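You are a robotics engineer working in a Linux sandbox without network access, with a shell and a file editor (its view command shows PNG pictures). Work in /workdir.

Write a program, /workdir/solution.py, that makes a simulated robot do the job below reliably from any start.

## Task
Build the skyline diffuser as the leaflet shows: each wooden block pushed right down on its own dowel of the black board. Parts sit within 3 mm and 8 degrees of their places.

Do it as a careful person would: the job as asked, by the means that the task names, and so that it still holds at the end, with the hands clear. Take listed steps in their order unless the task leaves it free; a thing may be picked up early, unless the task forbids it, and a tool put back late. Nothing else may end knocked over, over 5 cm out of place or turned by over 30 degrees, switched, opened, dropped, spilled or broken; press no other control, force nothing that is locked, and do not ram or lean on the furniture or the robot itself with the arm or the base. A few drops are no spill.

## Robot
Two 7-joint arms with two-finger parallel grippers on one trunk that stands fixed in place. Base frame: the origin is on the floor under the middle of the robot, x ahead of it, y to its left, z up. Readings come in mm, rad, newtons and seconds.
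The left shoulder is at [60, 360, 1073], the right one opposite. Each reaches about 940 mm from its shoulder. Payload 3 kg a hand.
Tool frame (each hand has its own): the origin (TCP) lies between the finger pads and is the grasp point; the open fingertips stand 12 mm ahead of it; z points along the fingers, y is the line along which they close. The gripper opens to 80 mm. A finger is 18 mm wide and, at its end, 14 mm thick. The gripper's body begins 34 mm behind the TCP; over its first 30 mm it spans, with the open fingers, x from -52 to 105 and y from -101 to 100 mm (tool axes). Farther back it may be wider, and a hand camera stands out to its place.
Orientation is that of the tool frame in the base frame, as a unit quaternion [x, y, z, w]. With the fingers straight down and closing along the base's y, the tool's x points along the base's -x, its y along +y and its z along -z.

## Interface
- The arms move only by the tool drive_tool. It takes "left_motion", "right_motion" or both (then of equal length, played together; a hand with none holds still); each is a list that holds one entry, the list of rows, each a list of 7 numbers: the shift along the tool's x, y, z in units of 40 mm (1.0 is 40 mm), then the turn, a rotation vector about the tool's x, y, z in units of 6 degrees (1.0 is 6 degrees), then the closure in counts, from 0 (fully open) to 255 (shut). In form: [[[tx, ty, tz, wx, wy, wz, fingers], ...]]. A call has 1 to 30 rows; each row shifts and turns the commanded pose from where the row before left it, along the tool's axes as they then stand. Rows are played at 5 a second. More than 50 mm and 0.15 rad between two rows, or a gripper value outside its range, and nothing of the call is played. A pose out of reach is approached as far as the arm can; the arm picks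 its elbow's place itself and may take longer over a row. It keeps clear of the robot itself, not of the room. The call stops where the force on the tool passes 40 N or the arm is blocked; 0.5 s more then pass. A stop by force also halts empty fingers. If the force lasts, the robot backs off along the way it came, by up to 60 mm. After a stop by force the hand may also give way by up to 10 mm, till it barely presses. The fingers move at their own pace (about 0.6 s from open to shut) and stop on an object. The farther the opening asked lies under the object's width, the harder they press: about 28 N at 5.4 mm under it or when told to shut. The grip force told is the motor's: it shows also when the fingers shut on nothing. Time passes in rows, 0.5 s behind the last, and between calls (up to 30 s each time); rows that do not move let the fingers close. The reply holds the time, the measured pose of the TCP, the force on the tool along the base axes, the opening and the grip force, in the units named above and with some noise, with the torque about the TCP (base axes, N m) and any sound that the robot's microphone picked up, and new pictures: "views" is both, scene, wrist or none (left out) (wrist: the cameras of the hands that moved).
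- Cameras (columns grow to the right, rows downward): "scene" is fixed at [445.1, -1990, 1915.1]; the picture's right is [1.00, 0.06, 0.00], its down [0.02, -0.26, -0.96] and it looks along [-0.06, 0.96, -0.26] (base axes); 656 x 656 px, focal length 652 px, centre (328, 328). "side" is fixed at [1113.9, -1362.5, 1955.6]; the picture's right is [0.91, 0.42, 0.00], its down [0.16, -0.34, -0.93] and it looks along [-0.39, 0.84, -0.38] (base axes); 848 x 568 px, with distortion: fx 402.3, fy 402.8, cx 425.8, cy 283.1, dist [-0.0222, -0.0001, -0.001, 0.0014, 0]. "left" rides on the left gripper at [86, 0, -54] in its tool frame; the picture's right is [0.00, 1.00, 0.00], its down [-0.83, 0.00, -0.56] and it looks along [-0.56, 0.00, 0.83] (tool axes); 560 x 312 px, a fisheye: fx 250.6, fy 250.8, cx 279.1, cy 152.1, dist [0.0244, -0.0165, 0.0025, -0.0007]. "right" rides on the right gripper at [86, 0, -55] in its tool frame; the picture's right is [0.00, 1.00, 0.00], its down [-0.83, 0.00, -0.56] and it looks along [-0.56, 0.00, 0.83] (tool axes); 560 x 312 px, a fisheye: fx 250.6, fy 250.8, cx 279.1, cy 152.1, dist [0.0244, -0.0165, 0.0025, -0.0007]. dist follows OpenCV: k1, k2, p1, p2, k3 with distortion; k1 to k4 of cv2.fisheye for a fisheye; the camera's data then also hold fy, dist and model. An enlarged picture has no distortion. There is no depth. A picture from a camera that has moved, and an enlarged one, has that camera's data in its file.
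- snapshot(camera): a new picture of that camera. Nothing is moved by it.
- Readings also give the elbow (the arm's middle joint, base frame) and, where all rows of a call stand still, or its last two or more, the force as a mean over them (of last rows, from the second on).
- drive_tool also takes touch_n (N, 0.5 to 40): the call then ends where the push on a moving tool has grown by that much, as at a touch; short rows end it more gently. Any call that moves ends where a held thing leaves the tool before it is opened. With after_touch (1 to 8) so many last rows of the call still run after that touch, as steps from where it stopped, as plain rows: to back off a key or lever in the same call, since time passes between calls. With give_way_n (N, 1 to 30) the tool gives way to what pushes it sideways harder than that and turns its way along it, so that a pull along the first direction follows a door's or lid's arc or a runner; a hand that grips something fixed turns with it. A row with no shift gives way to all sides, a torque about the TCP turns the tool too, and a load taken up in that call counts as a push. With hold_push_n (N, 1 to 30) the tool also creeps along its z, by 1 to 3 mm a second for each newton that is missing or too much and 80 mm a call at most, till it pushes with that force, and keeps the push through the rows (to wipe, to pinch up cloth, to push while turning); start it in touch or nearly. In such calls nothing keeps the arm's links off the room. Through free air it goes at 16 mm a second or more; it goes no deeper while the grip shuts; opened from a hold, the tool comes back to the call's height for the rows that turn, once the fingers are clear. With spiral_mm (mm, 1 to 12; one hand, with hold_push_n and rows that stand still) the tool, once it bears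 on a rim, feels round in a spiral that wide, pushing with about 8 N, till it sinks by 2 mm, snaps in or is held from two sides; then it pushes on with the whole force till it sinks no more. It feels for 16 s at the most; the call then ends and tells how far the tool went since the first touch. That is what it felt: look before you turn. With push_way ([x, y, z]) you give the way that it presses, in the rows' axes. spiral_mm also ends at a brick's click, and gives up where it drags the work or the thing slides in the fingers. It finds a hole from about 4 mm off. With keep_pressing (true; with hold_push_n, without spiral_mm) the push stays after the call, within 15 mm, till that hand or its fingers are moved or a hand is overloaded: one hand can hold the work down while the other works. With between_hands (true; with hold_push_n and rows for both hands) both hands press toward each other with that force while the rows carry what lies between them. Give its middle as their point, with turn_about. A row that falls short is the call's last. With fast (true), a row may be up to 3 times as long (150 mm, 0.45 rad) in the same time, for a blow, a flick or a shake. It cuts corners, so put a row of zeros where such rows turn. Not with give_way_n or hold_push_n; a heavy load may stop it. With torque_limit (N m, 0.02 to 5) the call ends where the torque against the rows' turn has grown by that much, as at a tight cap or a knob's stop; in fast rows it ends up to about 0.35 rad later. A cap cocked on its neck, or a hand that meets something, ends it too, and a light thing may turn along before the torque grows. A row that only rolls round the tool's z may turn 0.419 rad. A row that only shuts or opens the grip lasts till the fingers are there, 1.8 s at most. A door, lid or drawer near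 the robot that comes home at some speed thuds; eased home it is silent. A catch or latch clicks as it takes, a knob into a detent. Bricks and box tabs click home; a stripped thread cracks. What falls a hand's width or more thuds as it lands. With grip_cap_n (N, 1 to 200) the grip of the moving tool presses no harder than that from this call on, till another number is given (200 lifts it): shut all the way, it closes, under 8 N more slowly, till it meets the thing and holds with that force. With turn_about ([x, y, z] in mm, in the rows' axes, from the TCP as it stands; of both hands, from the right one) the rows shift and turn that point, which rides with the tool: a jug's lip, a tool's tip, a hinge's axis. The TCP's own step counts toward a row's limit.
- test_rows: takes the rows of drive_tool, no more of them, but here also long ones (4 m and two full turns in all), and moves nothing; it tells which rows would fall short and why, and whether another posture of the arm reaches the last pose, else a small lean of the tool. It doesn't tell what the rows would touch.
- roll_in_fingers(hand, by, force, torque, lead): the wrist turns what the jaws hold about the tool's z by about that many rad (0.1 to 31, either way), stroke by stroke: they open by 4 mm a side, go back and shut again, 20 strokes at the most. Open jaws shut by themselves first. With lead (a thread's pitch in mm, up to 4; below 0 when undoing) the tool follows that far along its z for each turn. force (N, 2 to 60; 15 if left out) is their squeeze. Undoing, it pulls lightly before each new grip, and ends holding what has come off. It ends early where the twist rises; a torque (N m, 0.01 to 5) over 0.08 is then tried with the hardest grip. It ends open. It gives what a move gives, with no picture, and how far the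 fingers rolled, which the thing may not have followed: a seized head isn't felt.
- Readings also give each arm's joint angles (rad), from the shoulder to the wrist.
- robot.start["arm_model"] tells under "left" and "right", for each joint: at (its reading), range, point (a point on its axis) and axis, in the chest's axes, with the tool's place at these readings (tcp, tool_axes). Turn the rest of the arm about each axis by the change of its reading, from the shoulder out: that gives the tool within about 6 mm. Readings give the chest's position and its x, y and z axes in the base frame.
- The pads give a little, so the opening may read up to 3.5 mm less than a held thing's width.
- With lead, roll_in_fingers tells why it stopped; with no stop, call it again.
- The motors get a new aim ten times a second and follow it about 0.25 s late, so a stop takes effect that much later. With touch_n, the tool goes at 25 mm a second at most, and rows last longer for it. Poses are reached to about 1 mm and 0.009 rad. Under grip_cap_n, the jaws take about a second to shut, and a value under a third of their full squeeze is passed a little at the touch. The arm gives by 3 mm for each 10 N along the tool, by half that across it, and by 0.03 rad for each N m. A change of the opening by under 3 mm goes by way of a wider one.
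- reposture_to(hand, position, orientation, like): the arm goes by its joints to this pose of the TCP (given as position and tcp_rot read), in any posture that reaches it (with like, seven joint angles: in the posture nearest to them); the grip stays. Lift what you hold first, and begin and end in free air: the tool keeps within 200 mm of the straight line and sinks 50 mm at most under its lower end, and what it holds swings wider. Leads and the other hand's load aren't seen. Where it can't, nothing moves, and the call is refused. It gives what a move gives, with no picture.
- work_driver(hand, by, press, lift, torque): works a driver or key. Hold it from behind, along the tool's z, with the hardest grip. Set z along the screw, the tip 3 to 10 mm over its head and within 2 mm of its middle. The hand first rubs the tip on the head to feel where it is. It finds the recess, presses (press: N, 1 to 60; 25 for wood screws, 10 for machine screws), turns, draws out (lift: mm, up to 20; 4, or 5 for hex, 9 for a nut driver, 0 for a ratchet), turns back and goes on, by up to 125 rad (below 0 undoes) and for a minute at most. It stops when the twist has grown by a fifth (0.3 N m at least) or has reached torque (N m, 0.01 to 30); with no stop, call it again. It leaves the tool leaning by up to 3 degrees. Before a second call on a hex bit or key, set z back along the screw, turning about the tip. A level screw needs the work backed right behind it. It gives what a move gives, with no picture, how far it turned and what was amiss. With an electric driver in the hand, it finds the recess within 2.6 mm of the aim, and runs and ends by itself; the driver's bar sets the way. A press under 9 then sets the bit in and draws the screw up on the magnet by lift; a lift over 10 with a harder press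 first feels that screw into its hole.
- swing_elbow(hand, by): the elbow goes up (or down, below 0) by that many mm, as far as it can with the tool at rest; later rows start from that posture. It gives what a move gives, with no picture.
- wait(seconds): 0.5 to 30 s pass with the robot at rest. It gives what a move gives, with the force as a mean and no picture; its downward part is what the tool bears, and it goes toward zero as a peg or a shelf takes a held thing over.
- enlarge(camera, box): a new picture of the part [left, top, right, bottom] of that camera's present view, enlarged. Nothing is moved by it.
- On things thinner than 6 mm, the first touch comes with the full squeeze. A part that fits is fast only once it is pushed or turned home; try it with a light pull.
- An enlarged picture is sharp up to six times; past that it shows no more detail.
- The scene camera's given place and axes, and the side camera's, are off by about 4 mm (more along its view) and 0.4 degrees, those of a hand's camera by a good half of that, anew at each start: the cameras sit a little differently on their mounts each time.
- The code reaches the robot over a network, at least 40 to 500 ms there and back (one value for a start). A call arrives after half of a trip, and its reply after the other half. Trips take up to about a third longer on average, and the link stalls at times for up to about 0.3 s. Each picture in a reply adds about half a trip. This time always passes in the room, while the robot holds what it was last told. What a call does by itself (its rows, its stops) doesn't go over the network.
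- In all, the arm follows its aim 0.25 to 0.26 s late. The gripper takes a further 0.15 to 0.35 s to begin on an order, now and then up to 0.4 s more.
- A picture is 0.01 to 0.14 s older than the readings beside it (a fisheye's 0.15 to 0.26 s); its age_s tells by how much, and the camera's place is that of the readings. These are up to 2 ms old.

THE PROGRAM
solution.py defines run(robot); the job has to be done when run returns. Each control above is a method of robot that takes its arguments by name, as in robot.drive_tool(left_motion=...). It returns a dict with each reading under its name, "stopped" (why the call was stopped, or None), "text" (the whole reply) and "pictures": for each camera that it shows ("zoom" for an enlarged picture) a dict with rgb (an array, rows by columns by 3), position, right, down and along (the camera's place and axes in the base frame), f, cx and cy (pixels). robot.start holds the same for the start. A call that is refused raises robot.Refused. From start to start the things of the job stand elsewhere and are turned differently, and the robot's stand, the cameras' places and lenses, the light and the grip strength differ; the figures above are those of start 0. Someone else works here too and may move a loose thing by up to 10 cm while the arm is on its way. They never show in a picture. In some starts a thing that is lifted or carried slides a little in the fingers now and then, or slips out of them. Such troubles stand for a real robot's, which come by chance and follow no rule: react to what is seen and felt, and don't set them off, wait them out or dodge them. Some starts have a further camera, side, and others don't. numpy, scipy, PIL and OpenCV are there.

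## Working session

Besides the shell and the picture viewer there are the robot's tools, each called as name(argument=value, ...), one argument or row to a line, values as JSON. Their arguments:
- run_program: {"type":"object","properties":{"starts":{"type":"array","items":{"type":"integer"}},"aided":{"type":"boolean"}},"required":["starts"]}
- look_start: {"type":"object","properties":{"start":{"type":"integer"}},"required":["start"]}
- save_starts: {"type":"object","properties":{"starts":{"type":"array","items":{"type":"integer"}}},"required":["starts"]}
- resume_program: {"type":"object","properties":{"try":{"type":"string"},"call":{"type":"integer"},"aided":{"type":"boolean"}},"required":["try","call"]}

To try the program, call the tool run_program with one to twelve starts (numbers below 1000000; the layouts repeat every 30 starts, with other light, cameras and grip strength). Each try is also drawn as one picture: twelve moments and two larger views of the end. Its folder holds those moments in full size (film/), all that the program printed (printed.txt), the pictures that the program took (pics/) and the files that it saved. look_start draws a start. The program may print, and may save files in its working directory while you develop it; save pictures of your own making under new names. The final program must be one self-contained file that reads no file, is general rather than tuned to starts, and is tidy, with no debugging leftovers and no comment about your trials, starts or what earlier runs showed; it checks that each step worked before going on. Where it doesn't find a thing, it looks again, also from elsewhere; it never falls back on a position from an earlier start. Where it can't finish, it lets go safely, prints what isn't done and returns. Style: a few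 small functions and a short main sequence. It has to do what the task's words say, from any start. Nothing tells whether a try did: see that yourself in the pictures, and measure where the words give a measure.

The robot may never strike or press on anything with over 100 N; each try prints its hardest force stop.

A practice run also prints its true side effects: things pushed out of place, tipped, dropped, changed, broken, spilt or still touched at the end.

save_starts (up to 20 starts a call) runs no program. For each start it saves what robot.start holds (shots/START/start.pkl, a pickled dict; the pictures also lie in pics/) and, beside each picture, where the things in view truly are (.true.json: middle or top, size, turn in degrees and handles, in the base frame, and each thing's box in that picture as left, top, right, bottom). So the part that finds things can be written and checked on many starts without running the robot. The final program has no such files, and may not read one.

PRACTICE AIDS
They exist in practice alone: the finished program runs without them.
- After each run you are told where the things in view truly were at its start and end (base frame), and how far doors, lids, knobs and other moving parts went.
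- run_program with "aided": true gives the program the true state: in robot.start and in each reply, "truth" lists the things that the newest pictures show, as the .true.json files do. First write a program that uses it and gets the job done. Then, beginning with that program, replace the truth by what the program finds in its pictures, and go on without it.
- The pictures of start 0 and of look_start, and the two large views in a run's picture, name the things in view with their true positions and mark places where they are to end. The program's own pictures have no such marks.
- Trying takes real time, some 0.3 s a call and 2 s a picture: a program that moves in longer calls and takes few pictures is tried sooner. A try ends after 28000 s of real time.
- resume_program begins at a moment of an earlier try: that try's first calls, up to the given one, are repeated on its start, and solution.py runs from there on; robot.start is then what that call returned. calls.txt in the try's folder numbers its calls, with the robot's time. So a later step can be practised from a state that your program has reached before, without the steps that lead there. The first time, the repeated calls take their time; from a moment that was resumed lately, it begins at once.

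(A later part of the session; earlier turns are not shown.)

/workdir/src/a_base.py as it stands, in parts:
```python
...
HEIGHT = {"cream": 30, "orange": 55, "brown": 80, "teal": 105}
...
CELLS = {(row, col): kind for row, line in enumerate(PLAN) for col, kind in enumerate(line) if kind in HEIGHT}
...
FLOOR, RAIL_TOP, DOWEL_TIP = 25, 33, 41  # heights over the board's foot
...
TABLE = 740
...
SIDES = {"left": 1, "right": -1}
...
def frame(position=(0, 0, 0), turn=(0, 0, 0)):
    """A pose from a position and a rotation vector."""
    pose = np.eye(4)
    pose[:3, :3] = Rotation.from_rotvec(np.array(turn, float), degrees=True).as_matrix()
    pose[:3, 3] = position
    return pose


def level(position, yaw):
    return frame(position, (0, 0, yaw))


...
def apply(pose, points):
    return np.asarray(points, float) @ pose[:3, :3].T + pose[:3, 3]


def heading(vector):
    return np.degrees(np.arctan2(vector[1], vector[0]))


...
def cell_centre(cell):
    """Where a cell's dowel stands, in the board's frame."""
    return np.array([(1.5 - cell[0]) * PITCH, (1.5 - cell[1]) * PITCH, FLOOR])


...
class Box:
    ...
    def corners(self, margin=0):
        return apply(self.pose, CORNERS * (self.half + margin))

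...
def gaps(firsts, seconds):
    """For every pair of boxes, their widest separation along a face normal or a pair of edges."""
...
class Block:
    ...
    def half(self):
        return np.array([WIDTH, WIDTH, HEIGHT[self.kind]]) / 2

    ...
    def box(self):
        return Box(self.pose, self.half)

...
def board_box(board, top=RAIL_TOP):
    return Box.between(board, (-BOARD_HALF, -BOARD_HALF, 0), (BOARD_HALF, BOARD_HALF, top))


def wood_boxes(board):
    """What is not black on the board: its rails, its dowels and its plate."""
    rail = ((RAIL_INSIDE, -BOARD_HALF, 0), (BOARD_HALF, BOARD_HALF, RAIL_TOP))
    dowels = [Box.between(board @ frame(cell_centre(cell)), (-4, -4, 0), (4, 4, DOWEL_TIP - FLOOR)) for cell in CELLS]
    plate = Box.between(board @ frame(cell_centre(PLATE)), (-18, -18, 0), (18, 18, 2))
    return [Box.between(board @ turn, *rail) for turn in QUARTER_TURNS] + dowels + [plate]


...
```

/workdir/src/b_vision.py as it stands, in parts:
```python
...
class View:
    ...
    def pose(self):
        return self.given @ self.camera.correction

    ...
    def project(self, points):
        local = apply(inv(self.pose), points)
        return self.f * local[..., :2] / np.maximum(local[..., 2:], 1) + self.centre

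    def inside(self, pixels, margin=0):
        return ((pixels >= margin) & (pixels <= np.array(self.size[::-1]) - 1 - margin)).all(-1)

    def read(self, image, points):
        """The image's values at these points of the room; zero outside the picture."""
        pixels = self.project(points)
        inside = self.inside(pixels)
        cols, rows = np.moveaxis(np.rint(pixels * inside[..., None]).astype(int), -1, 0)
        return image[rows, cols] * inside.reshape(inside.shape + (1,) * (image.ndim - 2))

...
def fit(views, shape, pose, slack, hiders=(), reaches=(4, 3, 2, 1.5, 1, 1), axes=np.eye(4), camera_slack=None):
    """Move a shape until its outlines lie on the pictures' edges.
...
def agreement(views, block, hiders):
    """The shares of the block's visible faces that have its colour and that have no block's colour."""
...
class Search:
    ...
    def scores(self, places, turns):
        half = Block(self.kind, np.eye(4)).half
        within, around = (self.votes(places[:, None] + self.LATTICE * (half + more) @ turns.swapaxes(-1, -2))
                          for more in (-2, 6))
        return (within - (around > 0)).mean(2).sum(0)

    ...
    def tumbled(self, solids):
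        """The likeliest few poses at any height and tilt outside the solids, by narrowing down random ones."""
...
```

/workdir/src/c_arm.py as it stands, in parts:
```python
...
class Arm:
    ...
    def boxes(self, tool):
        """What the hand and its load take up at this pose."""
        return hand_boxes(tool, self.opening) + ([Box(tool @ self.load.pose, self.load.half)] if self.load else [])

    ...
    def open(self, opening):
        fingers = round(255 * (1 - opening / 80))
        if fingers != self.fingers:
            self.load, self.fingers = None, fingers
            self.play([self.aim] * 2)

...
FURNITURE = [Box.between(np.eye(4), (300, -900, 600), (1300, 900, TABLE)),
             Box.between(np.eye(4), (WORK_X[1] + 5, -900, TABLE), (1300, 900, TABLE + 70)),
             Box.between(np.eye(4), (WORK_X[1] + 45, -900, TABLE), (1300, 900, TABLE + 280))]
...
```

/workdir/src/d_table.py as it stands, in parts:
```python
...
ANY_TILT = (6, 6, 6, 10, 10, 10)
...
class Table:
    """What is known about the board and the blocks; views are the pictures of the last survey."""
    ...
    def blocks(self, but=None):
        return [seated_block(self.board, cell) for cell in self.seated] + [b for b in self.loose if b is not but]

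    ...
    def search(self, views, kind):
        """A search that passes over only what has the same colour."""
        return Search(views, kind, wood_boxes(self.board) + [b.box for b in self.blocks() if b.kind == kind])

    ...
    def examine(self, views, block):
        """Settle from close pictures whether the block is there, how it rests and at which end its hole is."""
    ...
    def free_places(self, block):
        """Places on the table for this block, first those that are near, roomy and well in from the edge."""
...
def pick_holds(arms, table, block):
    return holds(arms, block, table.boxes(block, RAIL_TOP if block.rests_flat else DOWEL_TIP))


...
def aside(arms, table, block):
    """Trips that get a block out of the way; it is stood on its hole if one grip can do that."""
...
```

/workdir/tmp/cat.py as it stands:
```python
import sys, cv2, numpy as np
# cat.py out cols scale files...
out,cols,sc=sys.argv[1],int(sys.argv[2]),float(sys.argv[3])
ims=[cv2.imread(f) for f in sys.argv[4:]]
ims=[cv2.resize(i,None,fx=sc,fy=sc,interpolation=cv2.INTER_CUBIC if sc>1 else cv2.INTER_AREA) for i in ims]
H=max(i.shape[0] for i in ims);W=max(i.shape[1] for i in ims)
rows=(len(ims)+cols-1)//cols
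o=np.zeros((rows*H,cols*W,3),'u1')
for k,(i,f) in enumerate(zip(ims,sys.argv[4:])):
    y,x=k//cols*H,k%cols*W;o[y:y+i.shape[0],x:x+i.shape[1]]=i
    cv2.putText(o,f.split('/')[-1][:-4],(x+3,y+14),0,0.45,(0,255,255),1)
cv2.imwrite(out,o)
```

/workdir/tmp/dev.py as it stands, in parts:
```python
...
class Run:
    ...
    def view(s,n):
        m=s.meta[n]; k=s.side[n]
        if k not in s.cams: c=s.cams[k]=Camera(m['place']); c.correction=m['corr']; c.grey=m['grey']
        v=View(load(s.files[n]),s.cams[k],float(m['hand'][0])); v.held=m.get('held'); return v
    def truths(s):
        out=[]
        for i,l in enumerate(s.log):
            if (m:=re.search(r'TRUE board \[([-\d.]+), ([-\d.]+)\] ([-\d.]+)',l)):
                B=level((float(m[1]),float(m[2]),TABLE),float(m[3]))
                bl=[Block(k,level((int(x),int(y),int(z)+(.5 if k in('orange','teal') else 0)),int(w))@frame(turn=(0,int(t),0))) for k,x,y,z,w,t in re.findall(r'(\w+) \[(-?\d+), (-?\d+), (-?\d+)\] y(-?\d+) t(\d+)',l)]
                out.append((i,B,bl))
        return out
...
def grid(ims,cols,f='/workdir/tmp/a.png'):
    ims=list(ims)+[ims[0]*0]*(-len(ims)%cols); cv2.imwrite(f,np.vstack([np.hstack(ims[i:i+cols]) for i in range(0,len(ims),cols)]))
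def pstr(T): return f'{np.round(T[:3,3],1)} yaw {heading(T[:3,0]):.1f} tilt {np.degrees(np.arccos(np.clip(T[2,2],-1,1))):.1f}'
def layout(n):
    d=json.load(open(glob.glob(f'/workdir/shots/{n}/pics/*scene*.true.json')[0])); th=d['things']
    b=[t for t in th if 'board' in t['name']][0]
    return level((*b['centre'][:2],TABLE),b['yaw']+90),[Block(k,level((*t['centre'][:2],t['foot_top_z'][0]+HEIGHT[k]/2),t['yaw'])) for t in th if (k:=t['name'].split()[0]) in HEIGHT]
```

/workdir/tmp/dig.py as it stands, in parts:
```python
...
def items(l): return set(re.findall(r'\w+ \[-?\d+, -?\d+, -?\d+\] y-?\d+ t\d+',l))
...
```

```bash
cd /workdir && ls runs/015_start4/*exam* runs/015_start9/*exam* runs/015_start11/*exam* | tr '\n' ' ' | sed 's/runs.015_//g'; echo; sed -n 663,670p runs/015_start10/log.txt | cut -c1-200; sed -n 278,310p runs/015_start9/log.txt | grep -v "^   c" | cut -c1-130; grep -n "SURVEY" runs/015_start9/log.txt | cut -c1-62 | tail -22 | awk '{print $1,$(NF-4),$(NF-3),$(NF-2),$(NF-1)}' | tr '\n' ';'; cat tmp/t3.py
```

```text
start11/v047_exam.jpg start11/v048_exam.jpg start11/v049_exam.jpg start11/v088_exam.jpg start11/v089_exam.jpg start11/v090_exam.jpg start11/v091_exam.jpg start11/v092_exam.jpg start11/v093_exam.jpg start11/v111_exam.jpg start11/v112_exam.jpg start11/v113_exam.jpg start4/v051_exam.jpg start4/v052_exam.jpg start4/v053_exam.jpg start4/v054_exam.jpg start4/v055_exam.jpg start4/v056_exam.jpg start4/v078_exam.jpg start4/v079_exam.jpg start4/v080_exam.jpg start9/v028_exam.jpg start9/v029_exam.jpg start9/v030_exam.jpg start9/v050_exam.jpg start9/v051_exam.jpg start9/v052_exam.jpg 
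   c538 1292.8 l [709.8, 192.5, 802.1] F[-0.4, -0.5, 1.0] w50.0 g0.1 j[-0.7  1.1  0.9] {'touch_n': 6} STOP stopped in row 18 (left hand): touch; the commanded pose now l 
MISHAP the hand met something beside the block
  TRUE board [665.0, 21.0] 4.0 seated 11 worst 0.8 teal [847, -311, 797] y-90 t0; teal [847, -239, 797] y-90 t0; teal [713, 194, 766] y-178 t90; teal [847, -383, 797] y-90 t0
   c540 1295.3 l [709.8, 194.0, 959.9] F[-0.7, -0.6, 0.0] w49.9 g0.0 j[-0.9  0.8  1.1]   
   c541 1296.1 r [659.7, -490.0, 1060.9] F[0.3, 0.7, 0.6] w79.7 g0.0 j[ 0.6  0.3 -0.9]   
   c542 1297.6 l [709.8, 194.0, 959.7] F[0.6, -0.4, -0.8] w79.7 g0.0 j[-0.9  0.8  1.1]   
   c543 1302.0 l [734.9, 91.2, 1069.9] F[-0.6, 0.1, 0.1] w79.7 g0.2 j[0.1 0.7 0.4]   
   c544 look #154 l
  board [665.6  -4.4 740. ] y-3.4 t0.0 share 0.87 moved [0.9 0. ]
  board [665.6  -4.4 740. ] y-3.4 t0.0 share 0.87 moved [ 1.6 -0.4]
SURVEY board [665.6  -4.4 740. ] y-3.4 t0.0 13 + 1 teal [848.4 259.1 798. ] y90.6 t0.3; teal [ 846.9 -382.7  797.7] y0.6 t0.1; tea
SURVEY board [665.6  -4.4 740. ] y-3.4 t0.0 13 + 1 teal [848.4 259.1 798. ] y90.6 t0.3; teal [ 846.9 -382.7  797.7] y0.6 t0.1; tea
  seated? (0, 3) False
  seated? (1, 0) False
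  seated? (3, 2) False
SURVEY board [665.6  -4.4 740. ] y-3.4 t0.0 13 + 1 teal [848.4 259.1 798. ] y90.6 t0.3; teal [ 846.9 -382.7  797.7] y0.6 t0.1; tea
TRIP right cream [ 773.2 -310.6  760.3] y-0.4 t2.1 -> (0, 3) cost 37 pick [ 772.7 -310.6  773.2] y179.6 t12.1 put [724.1 -70.3 793
103:SURVEY 15 + 0 teal;181:SURVEY 14 + 0 teal;183:SURVEY 14 + 0 teal;188:SURVEY 15 + 0 teal;284:SURVEY 13 + 1 teal;303:SURVEY 13 + 1 teal;307:SURVEY 13 + 1 teal;393:SURVEY 11 + 3 teal;412:SURVEY 11 + 3 teal;414:SURVEY 11 + 3 teal;451:SURVEY 11 + 3 teal;453:SURVEY 11 + 3 teal;455:SURVEY 11 + 3 teal;491:SURVEY 11 + 3 teal;493:SURVEY 11 + 3 teal;495:SURVEY 11 + 3 teal;531:SURVEY 11 + 3 teal;533:SURVEY 11 + 3 teal;535:SURVEY 11 + 3 teal;571:SURVEY 11 + 3 teal;573:SURVEY 11 + 3 teal;575:SURVEY 11 + 3 teal;# offline planner simulation
exec(open('/workdir/tmp/dev.py').read())
class A(Arm):
    def __init__(s,side): s.side=side; s.shoulder=np.array([60,360*SIDES[side],1073.])
arms=[A(s) for s in SIDES]
def setup(n,rng):
    B,bl=layout(n); B[0,3]=BOARD_X+5; T=Table(); T.board=B; T.loose=bl
    ys=[b.pose[1,3] for b in bl if b.bottom>744]; lo,hi=min(ys)-42,max(ys)+42
    def bare(p): return -590+B[1,3]*.7+200<p[1]<610+B[1,3]*.7-40 and (p[0]<688 or p[1]>hi+42 or p[1]<lo-42)
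    T.is_bare=bare
    for b in bl: b.pose=shifted(b.pose,rng.normal(0,.8,3))@frame(turn=rng.normal(0,.4,3))
    return T
def sim(T,rng,verbose=False):
    extra=[];cost=0
    for kind in HEIGHT:
        while T.open_cells(kind):
            t=next(possible_trips(arms,T,kind),None)
            if t is None or len(extra)>15: return f'STUCK {kind} {extra}'
            T.loose.remove(t.block); cost=max(cost,t.cost)
            if t.cell: T.seated.add(t.cell)
            else: T.loose.append(Block(t.block.kind,t.goal)); extra.append(f'{kind[0]}:{t.block.kind[0]}{t.goal[:2,3].astype(int)}'+('' if t.goal[2,2]>.9 else 'L'))
            if verbose and (not t.cell): print('  ',t.arm.side,t.block.kind,pstr(t.block.pose),'pick',pstr(t.pick),'put',pstr(t.put),round(t.cost))
    return f'ok maxcost {cost:.0f} '+' '.join(extra)
if __name__=='__main__':
  for n in range(int(sys.argv[1]),30,2):
    rng=np.random.default_rng(n); t0=time.time(); print(n,sim(setup(n,rng),rng),round(time.time()-t0),flush=True)
```

```bash
cd /workdir && python3 tmp/cat.py tmp/a.png 4 0.75 runs/015_start4/v078_exam.jpg runs/015_start4/v079_exam.jpg $(ls runs/015_start9/v0[67]*survey.jpg | sed -n '1p;4p') $(ls runs/015_start10/v15[0-3]*.jpg) runs/015_start11/v09[123]_exam.jpg; sed -n 655,663p runs/015_start10/log.txt | cut -c1-200
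```

```text
  hole? 152 teal [714.2 195.  765.3] y1.4 t89.6 -1 True
EXAMINED teal [713.8 194.6 766.3] y-177.7 t89.9 -> 4 ('teal', '[714.2 195.  765.3] y1.4 t89.6', array([-0.,  1., -0.]))
TRIP left teal [714.2 195.  765.3] y1.4 t89.6 -> [680.  260.  792.5] y-120.0 t0.0 cost 65 pick [710.6 194.9 774.6] y78.3 t40.6 put [685.  268.7 792.5] y-120.0 t55.0 cpu 433
   c534 1280.0 l [655.2, 92.8, 941.7] F[-0.4, -0.1, -0.1] w49.9 g0.0 j[ 0.7  0.5 -0.3]   
   c535 1286.5 l [710.2, 194.0, 895.7] F[-0.3, -0.4, 0.7] w49.9 g0.0 j[-0.8  0.9  1. ]   
   c536 look #153 l
  close True [713.1 193.9 765.8] y1.0 t89.3 share 0.84 own 0.93 plain 0.07
   c537 1287.9 l [708.8, 193.5, 895.9] F[0.0, 0.0, 0.7] w49.9 g0.0 j[-0.8  0.9  1. ]   
   c538 1292.8 l [709.8, 192.5, 802.1] F[-0.4, -0.5, 1.0] w50.0 g0.1 j[-0.7  1.1  0.9] {'touch_n': 6} STOP stopped in row 18 (left hand): touch; the commanded pose now l 
```

View /workdir/tmp/a.png

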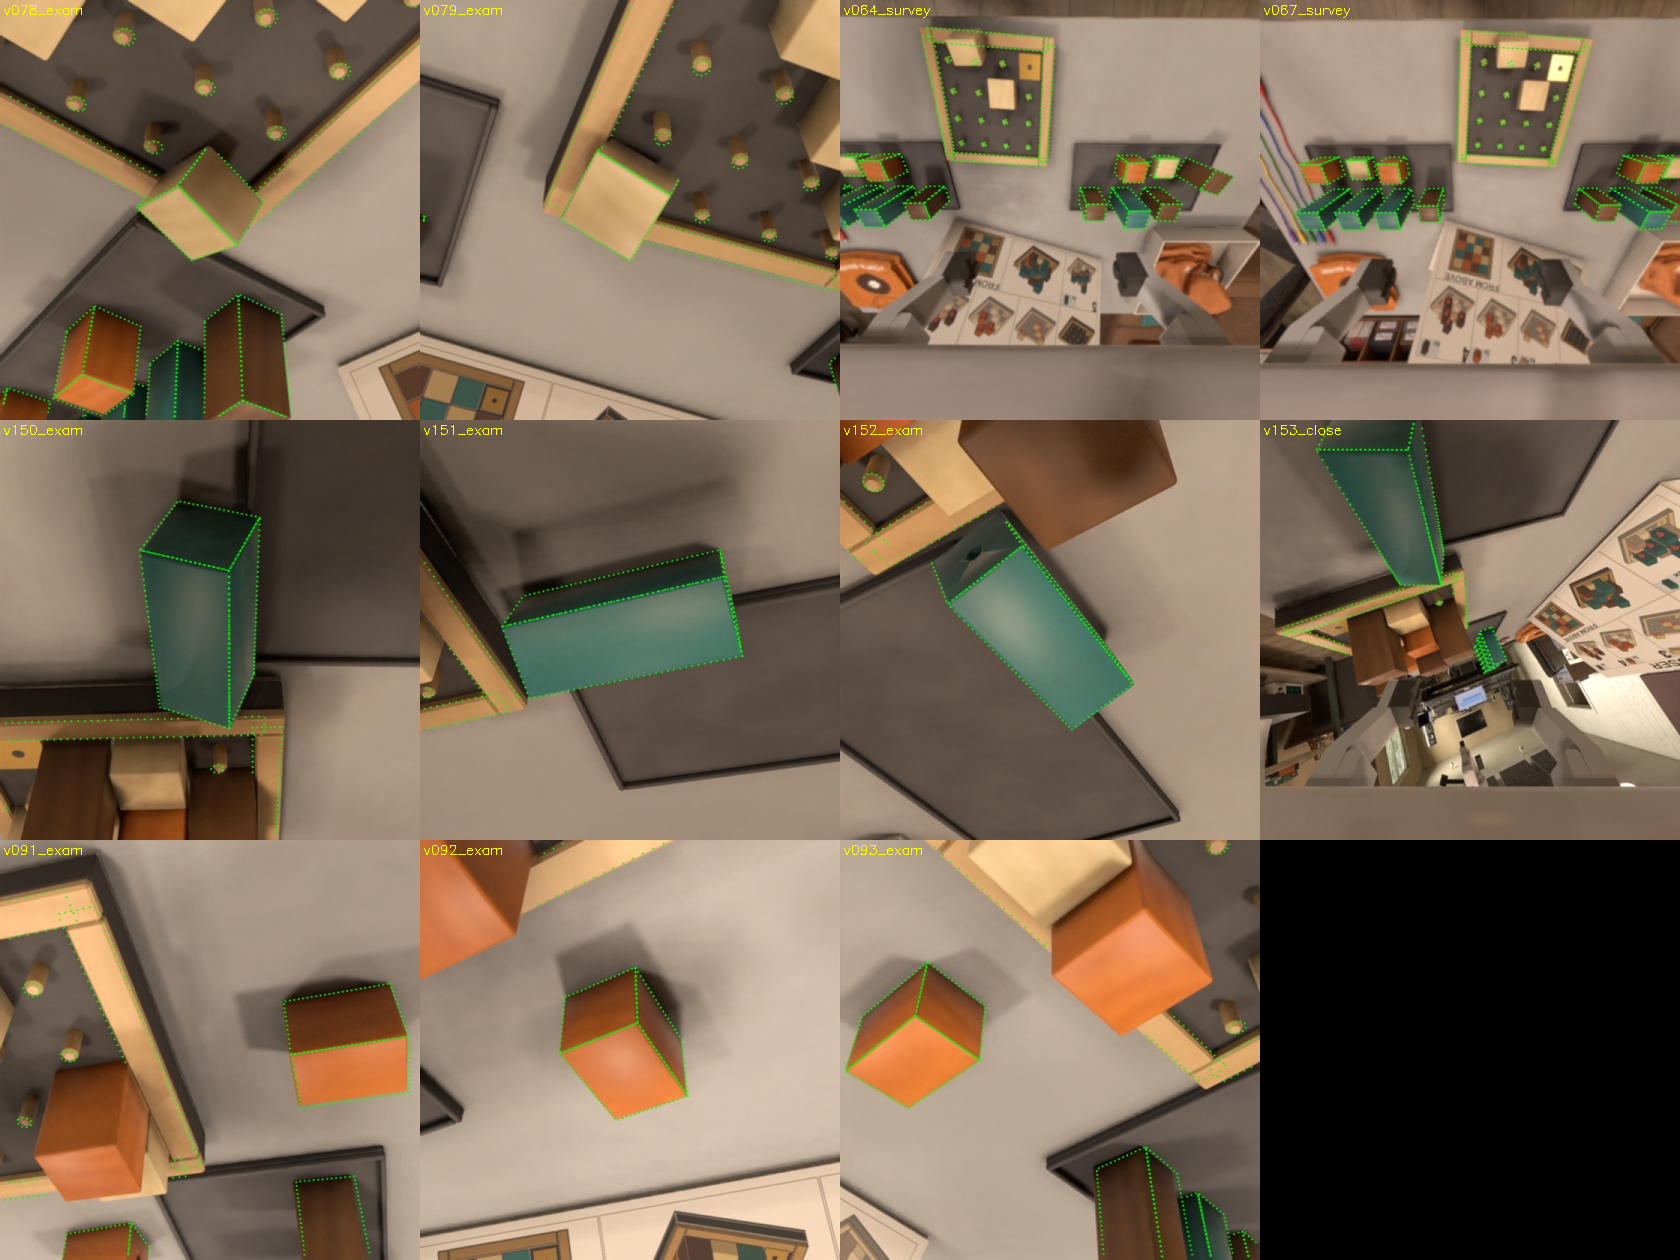

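```bash
cd /workdir && export OMP_NUM_THREADS=1 OPENBLAS_NUM_THREADS=1 && cat >> tmp/dev.py <<'E'
class FakeArm(Arm):
    def __init__(s,side): s.side=side; s.shoulder=np.array([60,360*SIDES[side],1073.]); s.load=None; s.opening=50
ARMS=[FakeArm(s) for s in SIDES]
def state(R,line):
    """the table as it truly was at the last TRUE line before this log line (tilts are only rough)"""
    i,B,bl=[t for t in R.truths() if t[0]<=line][-1]; T=Table(); T.board=B; T.loose=bl
    for l in R.log[:i]:
        if (m:=re.match(r'  seated\? \((\d), (\d)\) True',l)): T.seated.add((int(m[1]),int(m[2])))
    return T
E
cat > tmp/t13.py <<'E'
exec(open('/workdir/tmp/dev.py').read())
for run,line,ex,sv in (('015_start4',300,(78,79,80),range(64,78)),('015_start11',600,(91,92,93),None)):
    R=Run(run); T=state(R,line); b=[b for b in T.loose if not b.stands][0]
    T.views=[R.view(n) for n in (sv or range(len(R.meta)-14,len(R.meta)))]
    T.examine([R.view(n) for n in ex],b); b=T.loose[-1]; print(run,pstr(b.pose),b.pose[:3,2])
    picks=pick_holds(ARMS,T,b); print(len(picks),'picks; free',len(T.free_places(b)), [p[:2].tolist() for p in T.free_places(b)[:30:2]])
    for k,(c,t) in sorted(picks.items(),key=lambda x:x[1][0])[:8]: print('  ',k[0].side,round(c),pstr(inv(b.pose)@t),'|',pstr(t))
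    t0=time.time(); print(next(aside(ARMS,T,b),None),time.time()-t0)
E
python3 tmp/t13.py
```

```text
015_start4 [721.9 -76.5 791.6] yaw -88.7 tilt 29.2 [-0.3 -0.4  0.9]
0 picks; free 45 [[650, -230], [650, -300], [650, -195], [650, 190], [620, -230], [620, -265], [680, -265], [680, 505], [800, 505], [680, -300], [740, 540], [620, -335], [680, -335], [680, -370], [680, 225]]
None 0.8397817611694336
015_start11 [855.9  -1.5 759.5] yaw -110.5 tilt 89.8 [-1.  -0.1  0. ]
0 picks; free 50 [[680, 225], [680, 260], [680, -265], [680, -300], [650, -230], [680, -335], [650, -265], [650, -195], [650, -300], [650, 330], [650, 365], [680, 190], [650, 400], [650, 435], [680, 400]]
None 0.3460226058959961
```

```bash
cd /workdir && export OMP_NUM_THREADS=1 OPENBLAS_NUM_THREADS=1 && cat > tmp/t14.py <<'E'
exec(open('/workdir/tmp/dev.py').read())
R=Run('015_start9'); T=state(R,500); b=[b for b in T.loose if not b.stands][0]; T.loose.remove(b)
T.views=[R.view(n) for n in range(len(R.meta)-14,len(R.meta))]
t0=time.time(); S=T.search(T.views,'cream'); solids=T.boxes(board_top=FLOOR); G=S.tumbled(solids); print(time.time()-t0)
tr=level((588,-25,791),0)@frame(turn=(0,-61,0))
for g in G+[tr,level((588,-25,791),0)@frame(turn=(0,61,0))]:
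    blk=Block('cream',g); P,s=fit(T.views,blk.shape,g,ANY_TILT,solids); blk.pose=P
    print(pstr(g),'score %.1f'%S.scores(g[None,:3,3],g[None,:3,:3])[0],'->',pstr(P),'share %.2f'%s,np.round(agreement(T.views,blk,solids),2).tolist(),'gap %.1f'%gaps([blk.box],solids).min())
ims=[]
for v,m in list(zip(T.views,S.maps))[:14]:
    c=v.project([588,-25,791]).astype(int)
    if not v.inside(c,20): continue
    im=cv2.copyMakeBorder(np.hstack([np.clip(v.rgb*1.2,0,255).astype('u1')[:,:,::-1]]),50,50,50,50,0)[c[1]:c[1]+100,c[0]:c[0]+100]
    mm=cv2.copyMakeBorder(np.dstack([(m*120+120).astype('u1')]*3),50,50,50,50,0)[c[1]:c[1]+100,c[0]:c[0]+100]
    ims.append(cv2.resize(np.vstack([im,mm]),None,fx=2,fy=2))
grid(ims,len(ims))
E
python3 tmp/t14.py
```

```text
11.732445478439331
[915.6 696.8 816.6] yaw 67.1 tilt 160.4 score 1.5 -> [913.9 696.7 815.9] yaw 67.6 tilt 160.1 share 0.13 [0.45, 0.01] gap 180.7
[913.4 695.3 827.6] yaw -115.1 tilt 144.9 score 1.5 -> [913.1 695.9 827.7] yaw -116.3 tilt 143.8 share 0.11 [0.4, 0.0] gap 179.5
[914.2 697.7 816.7] yaw 159.9 tilt 157.4 score 1.6 -> [912.  698.4 815.2] yaw 161.4 tilt 155.7 share 0.17 [0.44, 0.01] gap 178.0
[582.6 638.  822.6] yaw 12.6 tilt 39.5 score 1.4 -> [583.5 637.3 821.7] yaw 13.8 tilt 37.5 share 0.29 [0.93, 0.04] gap 138.2
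[894.6 637.1 762.6] yaw 7.6 tilt 109.7 score 1.4 -> [896.  637.  763.6] yaw 8.3 tilt 109.2 share 0.22 [0.8, 0.08] gap 119.3
[884.5 658.6 857.3] yaw -19.0 tilt 57.8 score 1.4 -> [887.1 658.1 859.4] yaw -21.0 tilt 60.8 share 0.23 [0.51, 0.0] gap 134.5
[573.8 603.6 847.5] yaw -132.0 tilt 115.9 score 1.5 -> [574.7 604.8 847. ] yaw -132.6 tilt 117.7 share 0.20 [0.82, 0.07] gap 157.4
[583.3 611.9 839.5] yaw -136.6 tilt 46.5 score 1.4 -> [583.6 611.4 840. ] yaw -134.4 tilt 47.6 share 0.17 [0.82, 0.1] gap 153.1
[903.5 646.3 750.7] yaw -82.4 tilt 73.3 score 1.5 -> [904.6 647.2 753. ] yaw -82.2 tilt 72.6 share 0.32 [0.8, 0.06] gap 128.5
[588. -25. 791.] yaw 0.0 tilt 61.0 score 0.4 -> [587.1 -24.4 791.4] yaw -5.1 tilt 60.9 share 0.82 [1.0, 0.0] gap 0.8
[588. -25. 791.] yaw 0.0 tilt 61.0 score -0.8 -> [585.9 -24.3 791.5] yaw 7.3 tilt 67.1 share 0.31 [0.85, 0.13] gap 1.4
```

View /workdir/tmp/a.png

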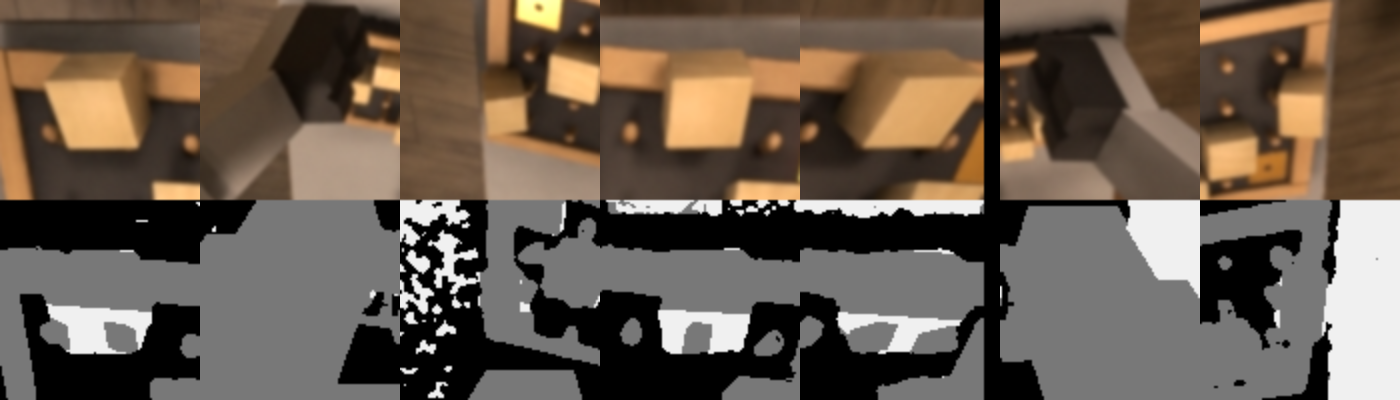

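```bash
cd /workdir && export OMP_NUM_THREADS=1 OPENBLAS_NUM_THREADS=1 && cat > tmp/settle.py <<'E'
# crude resting poses of blocks dropped on a part-built board -> tmp/tumbles.pkl
exec(open('/workdir/tmp/dev.py').read())
def settle(blk,solids,rng):
    near=[s for s in solids if s.half.max()>60 or norm((s.pose-blk.pose)[:2,3])<130]
    for it in range(260):
        s=[3,2,1,.5][it*4//260]; n=24
        c=[]
        for k in range(n):
            piv=blk.box.corners()[rng.integers(8)]*.7+.3*blk.pose[:3,3]
            c.append(frame(piv+rng.normal(0,s*.25,3)*(1,1,1)-(0,0,s*rng.random()*(k<6)))@frame(turn=rng.normal(0,s*1.5,3)*(1,1,.3)*(k>2))@frame(-piv)@blk.pose)
        g=gaps([Box(p,blk.half) for p in c],near).min(1)
        e=np.array([p[2,3]+.05*norm((p-blk.pose)[:2,3]) for p in c])+1e3*(g<0)
        if e.min()<blk.pose[2,3]: blk.pose=c[e.argmin()]
    return blk
out=[]; seed=int(sys.argv[1]); rng=np.random.default_rng(seed)
for i in range(60):
    n=int(rng.integers(30)); B,bl=layout(n); B[0,3]=665
    order=sorted(CELLS,key=lambda c:HEIGHT[CELLS[c]]+rng.random()); k=int(rng.integers(15)); T=Table(); T.board=B; T.seated=set(order[:k]); kind=CELLS[order[k]]
    for c in order[:k+1]: bl.remove([b for b in bl if b.kind==CELLS[c]][0])
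    T.loose=bl; solids=[FURNITURE[0],board_box(B,FLOOR)]+wood_boxes(B)+[b.box for b in T.blocks()]
    xy=apply(B,cell_centre(order[k]))[:2]+rng.normal(0,8,2) if i%3==0 else B[:2,3]+rng.uniform((-75,-130),(100,130))
    z=TABLE+HEIGHT[kind]/2+max([41]+[25+HEIGHT[CELLS[c]] for c in T.seated])+25
    blk=settle(Block(kind,level((*xy,z),heading(B[:3,0])+rng.normal(0,8))@frame(turn=rng.normal(0,12,3) if i%2 else rng.normal(0,50,3))),solids,rng)
    out.append((n,B,T.seated,[(b.kind,b.pose) for b in bl],kind,blk.pose))
pickle.dump(out,open(f'/workdir/tmp/tumbles{seed}.pkl','wb'))
print([f'{o[4][0]}{int(o[5][2,3])}/{int(np.degrees(np.arccos(o[5][2,2])))}' for o in out])
E
time (python3 tmp/settle.py 0 & python3 tmp/settle.py 1 >/dev/null; wait)
```

```text
['b827/93', 'c785/89', 't760/89', 'o797/52', 't760/90', 't881/70', 'b805/111', 'o794/108', 't792/83', 'b793/89', 'c787/89', 't861/80', 't860/86', 'c760/90', 't872/96', 'c796/2', 'c760/90', 'c760/89', 'c787/26', 'b799/81', 'c760/89', 't781/113', 'c760/89', 't760/89', 't791/55', 't780/108', 'c788/0', 'o797/60', 'c793/89', 'c793/15', 't848/43', 'c788/0', 'c760/90', 'c792/12', 'b815/140', 't865/90', 'b840/90', 'c782/0', 'b865/89', 'c796/1', 'c795/49', 't846/59', 't781/107', 't837/138', 'o760/89', 'o793/68', 't760/89', 'c788/0', 'o808/89', 't760/90', 'b801/76', 'o798/50', 'o767/0', 'o760/90', 'b813/0', 'b813/4', 't805/29', 'c789/37', 'c760/89', 'o831/49']
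real	2m13.569s
user	4m4.370s
sys	0m13.627s
```

```bash
cd /workdir; ls; ls runs tmp src; cat mk.sh; wc -l src/*
```

```text
mk.sh
pics
runs
shots
solution.py
src
start0
tmp
runs:
002_start1
004_start0
004_start1
004_start8
005_start0
006_start0
007_start0
008_start0
009_start0
010_start0
010_start15
010_start2
010_start8
011_start15
012_start11
012_start15
012_start16
012_start19
012_start21
012_start23
012_start25
012_start3
012_start4
012_start5
012_start6
012_start7
013_start15
013_start19
013_start21
013_start23
013_start25
013_start3
013_start5
014_start3
015_start10
015_start11
015_start16
015_start4
015_start6
015_start7
015_start9

src:
a_base.py
b_vision.py
c_arm.py
d_table.py
e_job.py
z_dev.py

tmp:
a.png
b.png
cat.py
colstat.py
d_job_old.py
dev.py
dig.py
ed.py
geo.py
geofit.py
lib0.py
lib1.py
m.png
m0.png
m1.png
m2.png
mont.py
o0
o1
settle.py
summ.py
summ2.py
t1.py
t10.py
t11.py
t12.py
t13.py
t14.py
t2.py
t3.py
t4.py
t5.py
t6.py
t7.py
t8.py
t9.py
tumbles0.pkl
tumbles1.pkl
x_drop.py
x_post.py
#!/bin/bash
cd /workdir; if [ "$1" = final ]; then cat src/[a-f]_*.py > solution.py; else cat src/[a-f]_*.py src/z_dev.py $1 > solution.py; fi; python3 -c "import solution" && wc -l solution.py
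  203 src/a_base.py
  361 src/b_vision.py
  221 src/c_arm.py
  212 src/d_table.py
  298 src/e_job.py
  102 src/z_dev.py
 1397 total
```

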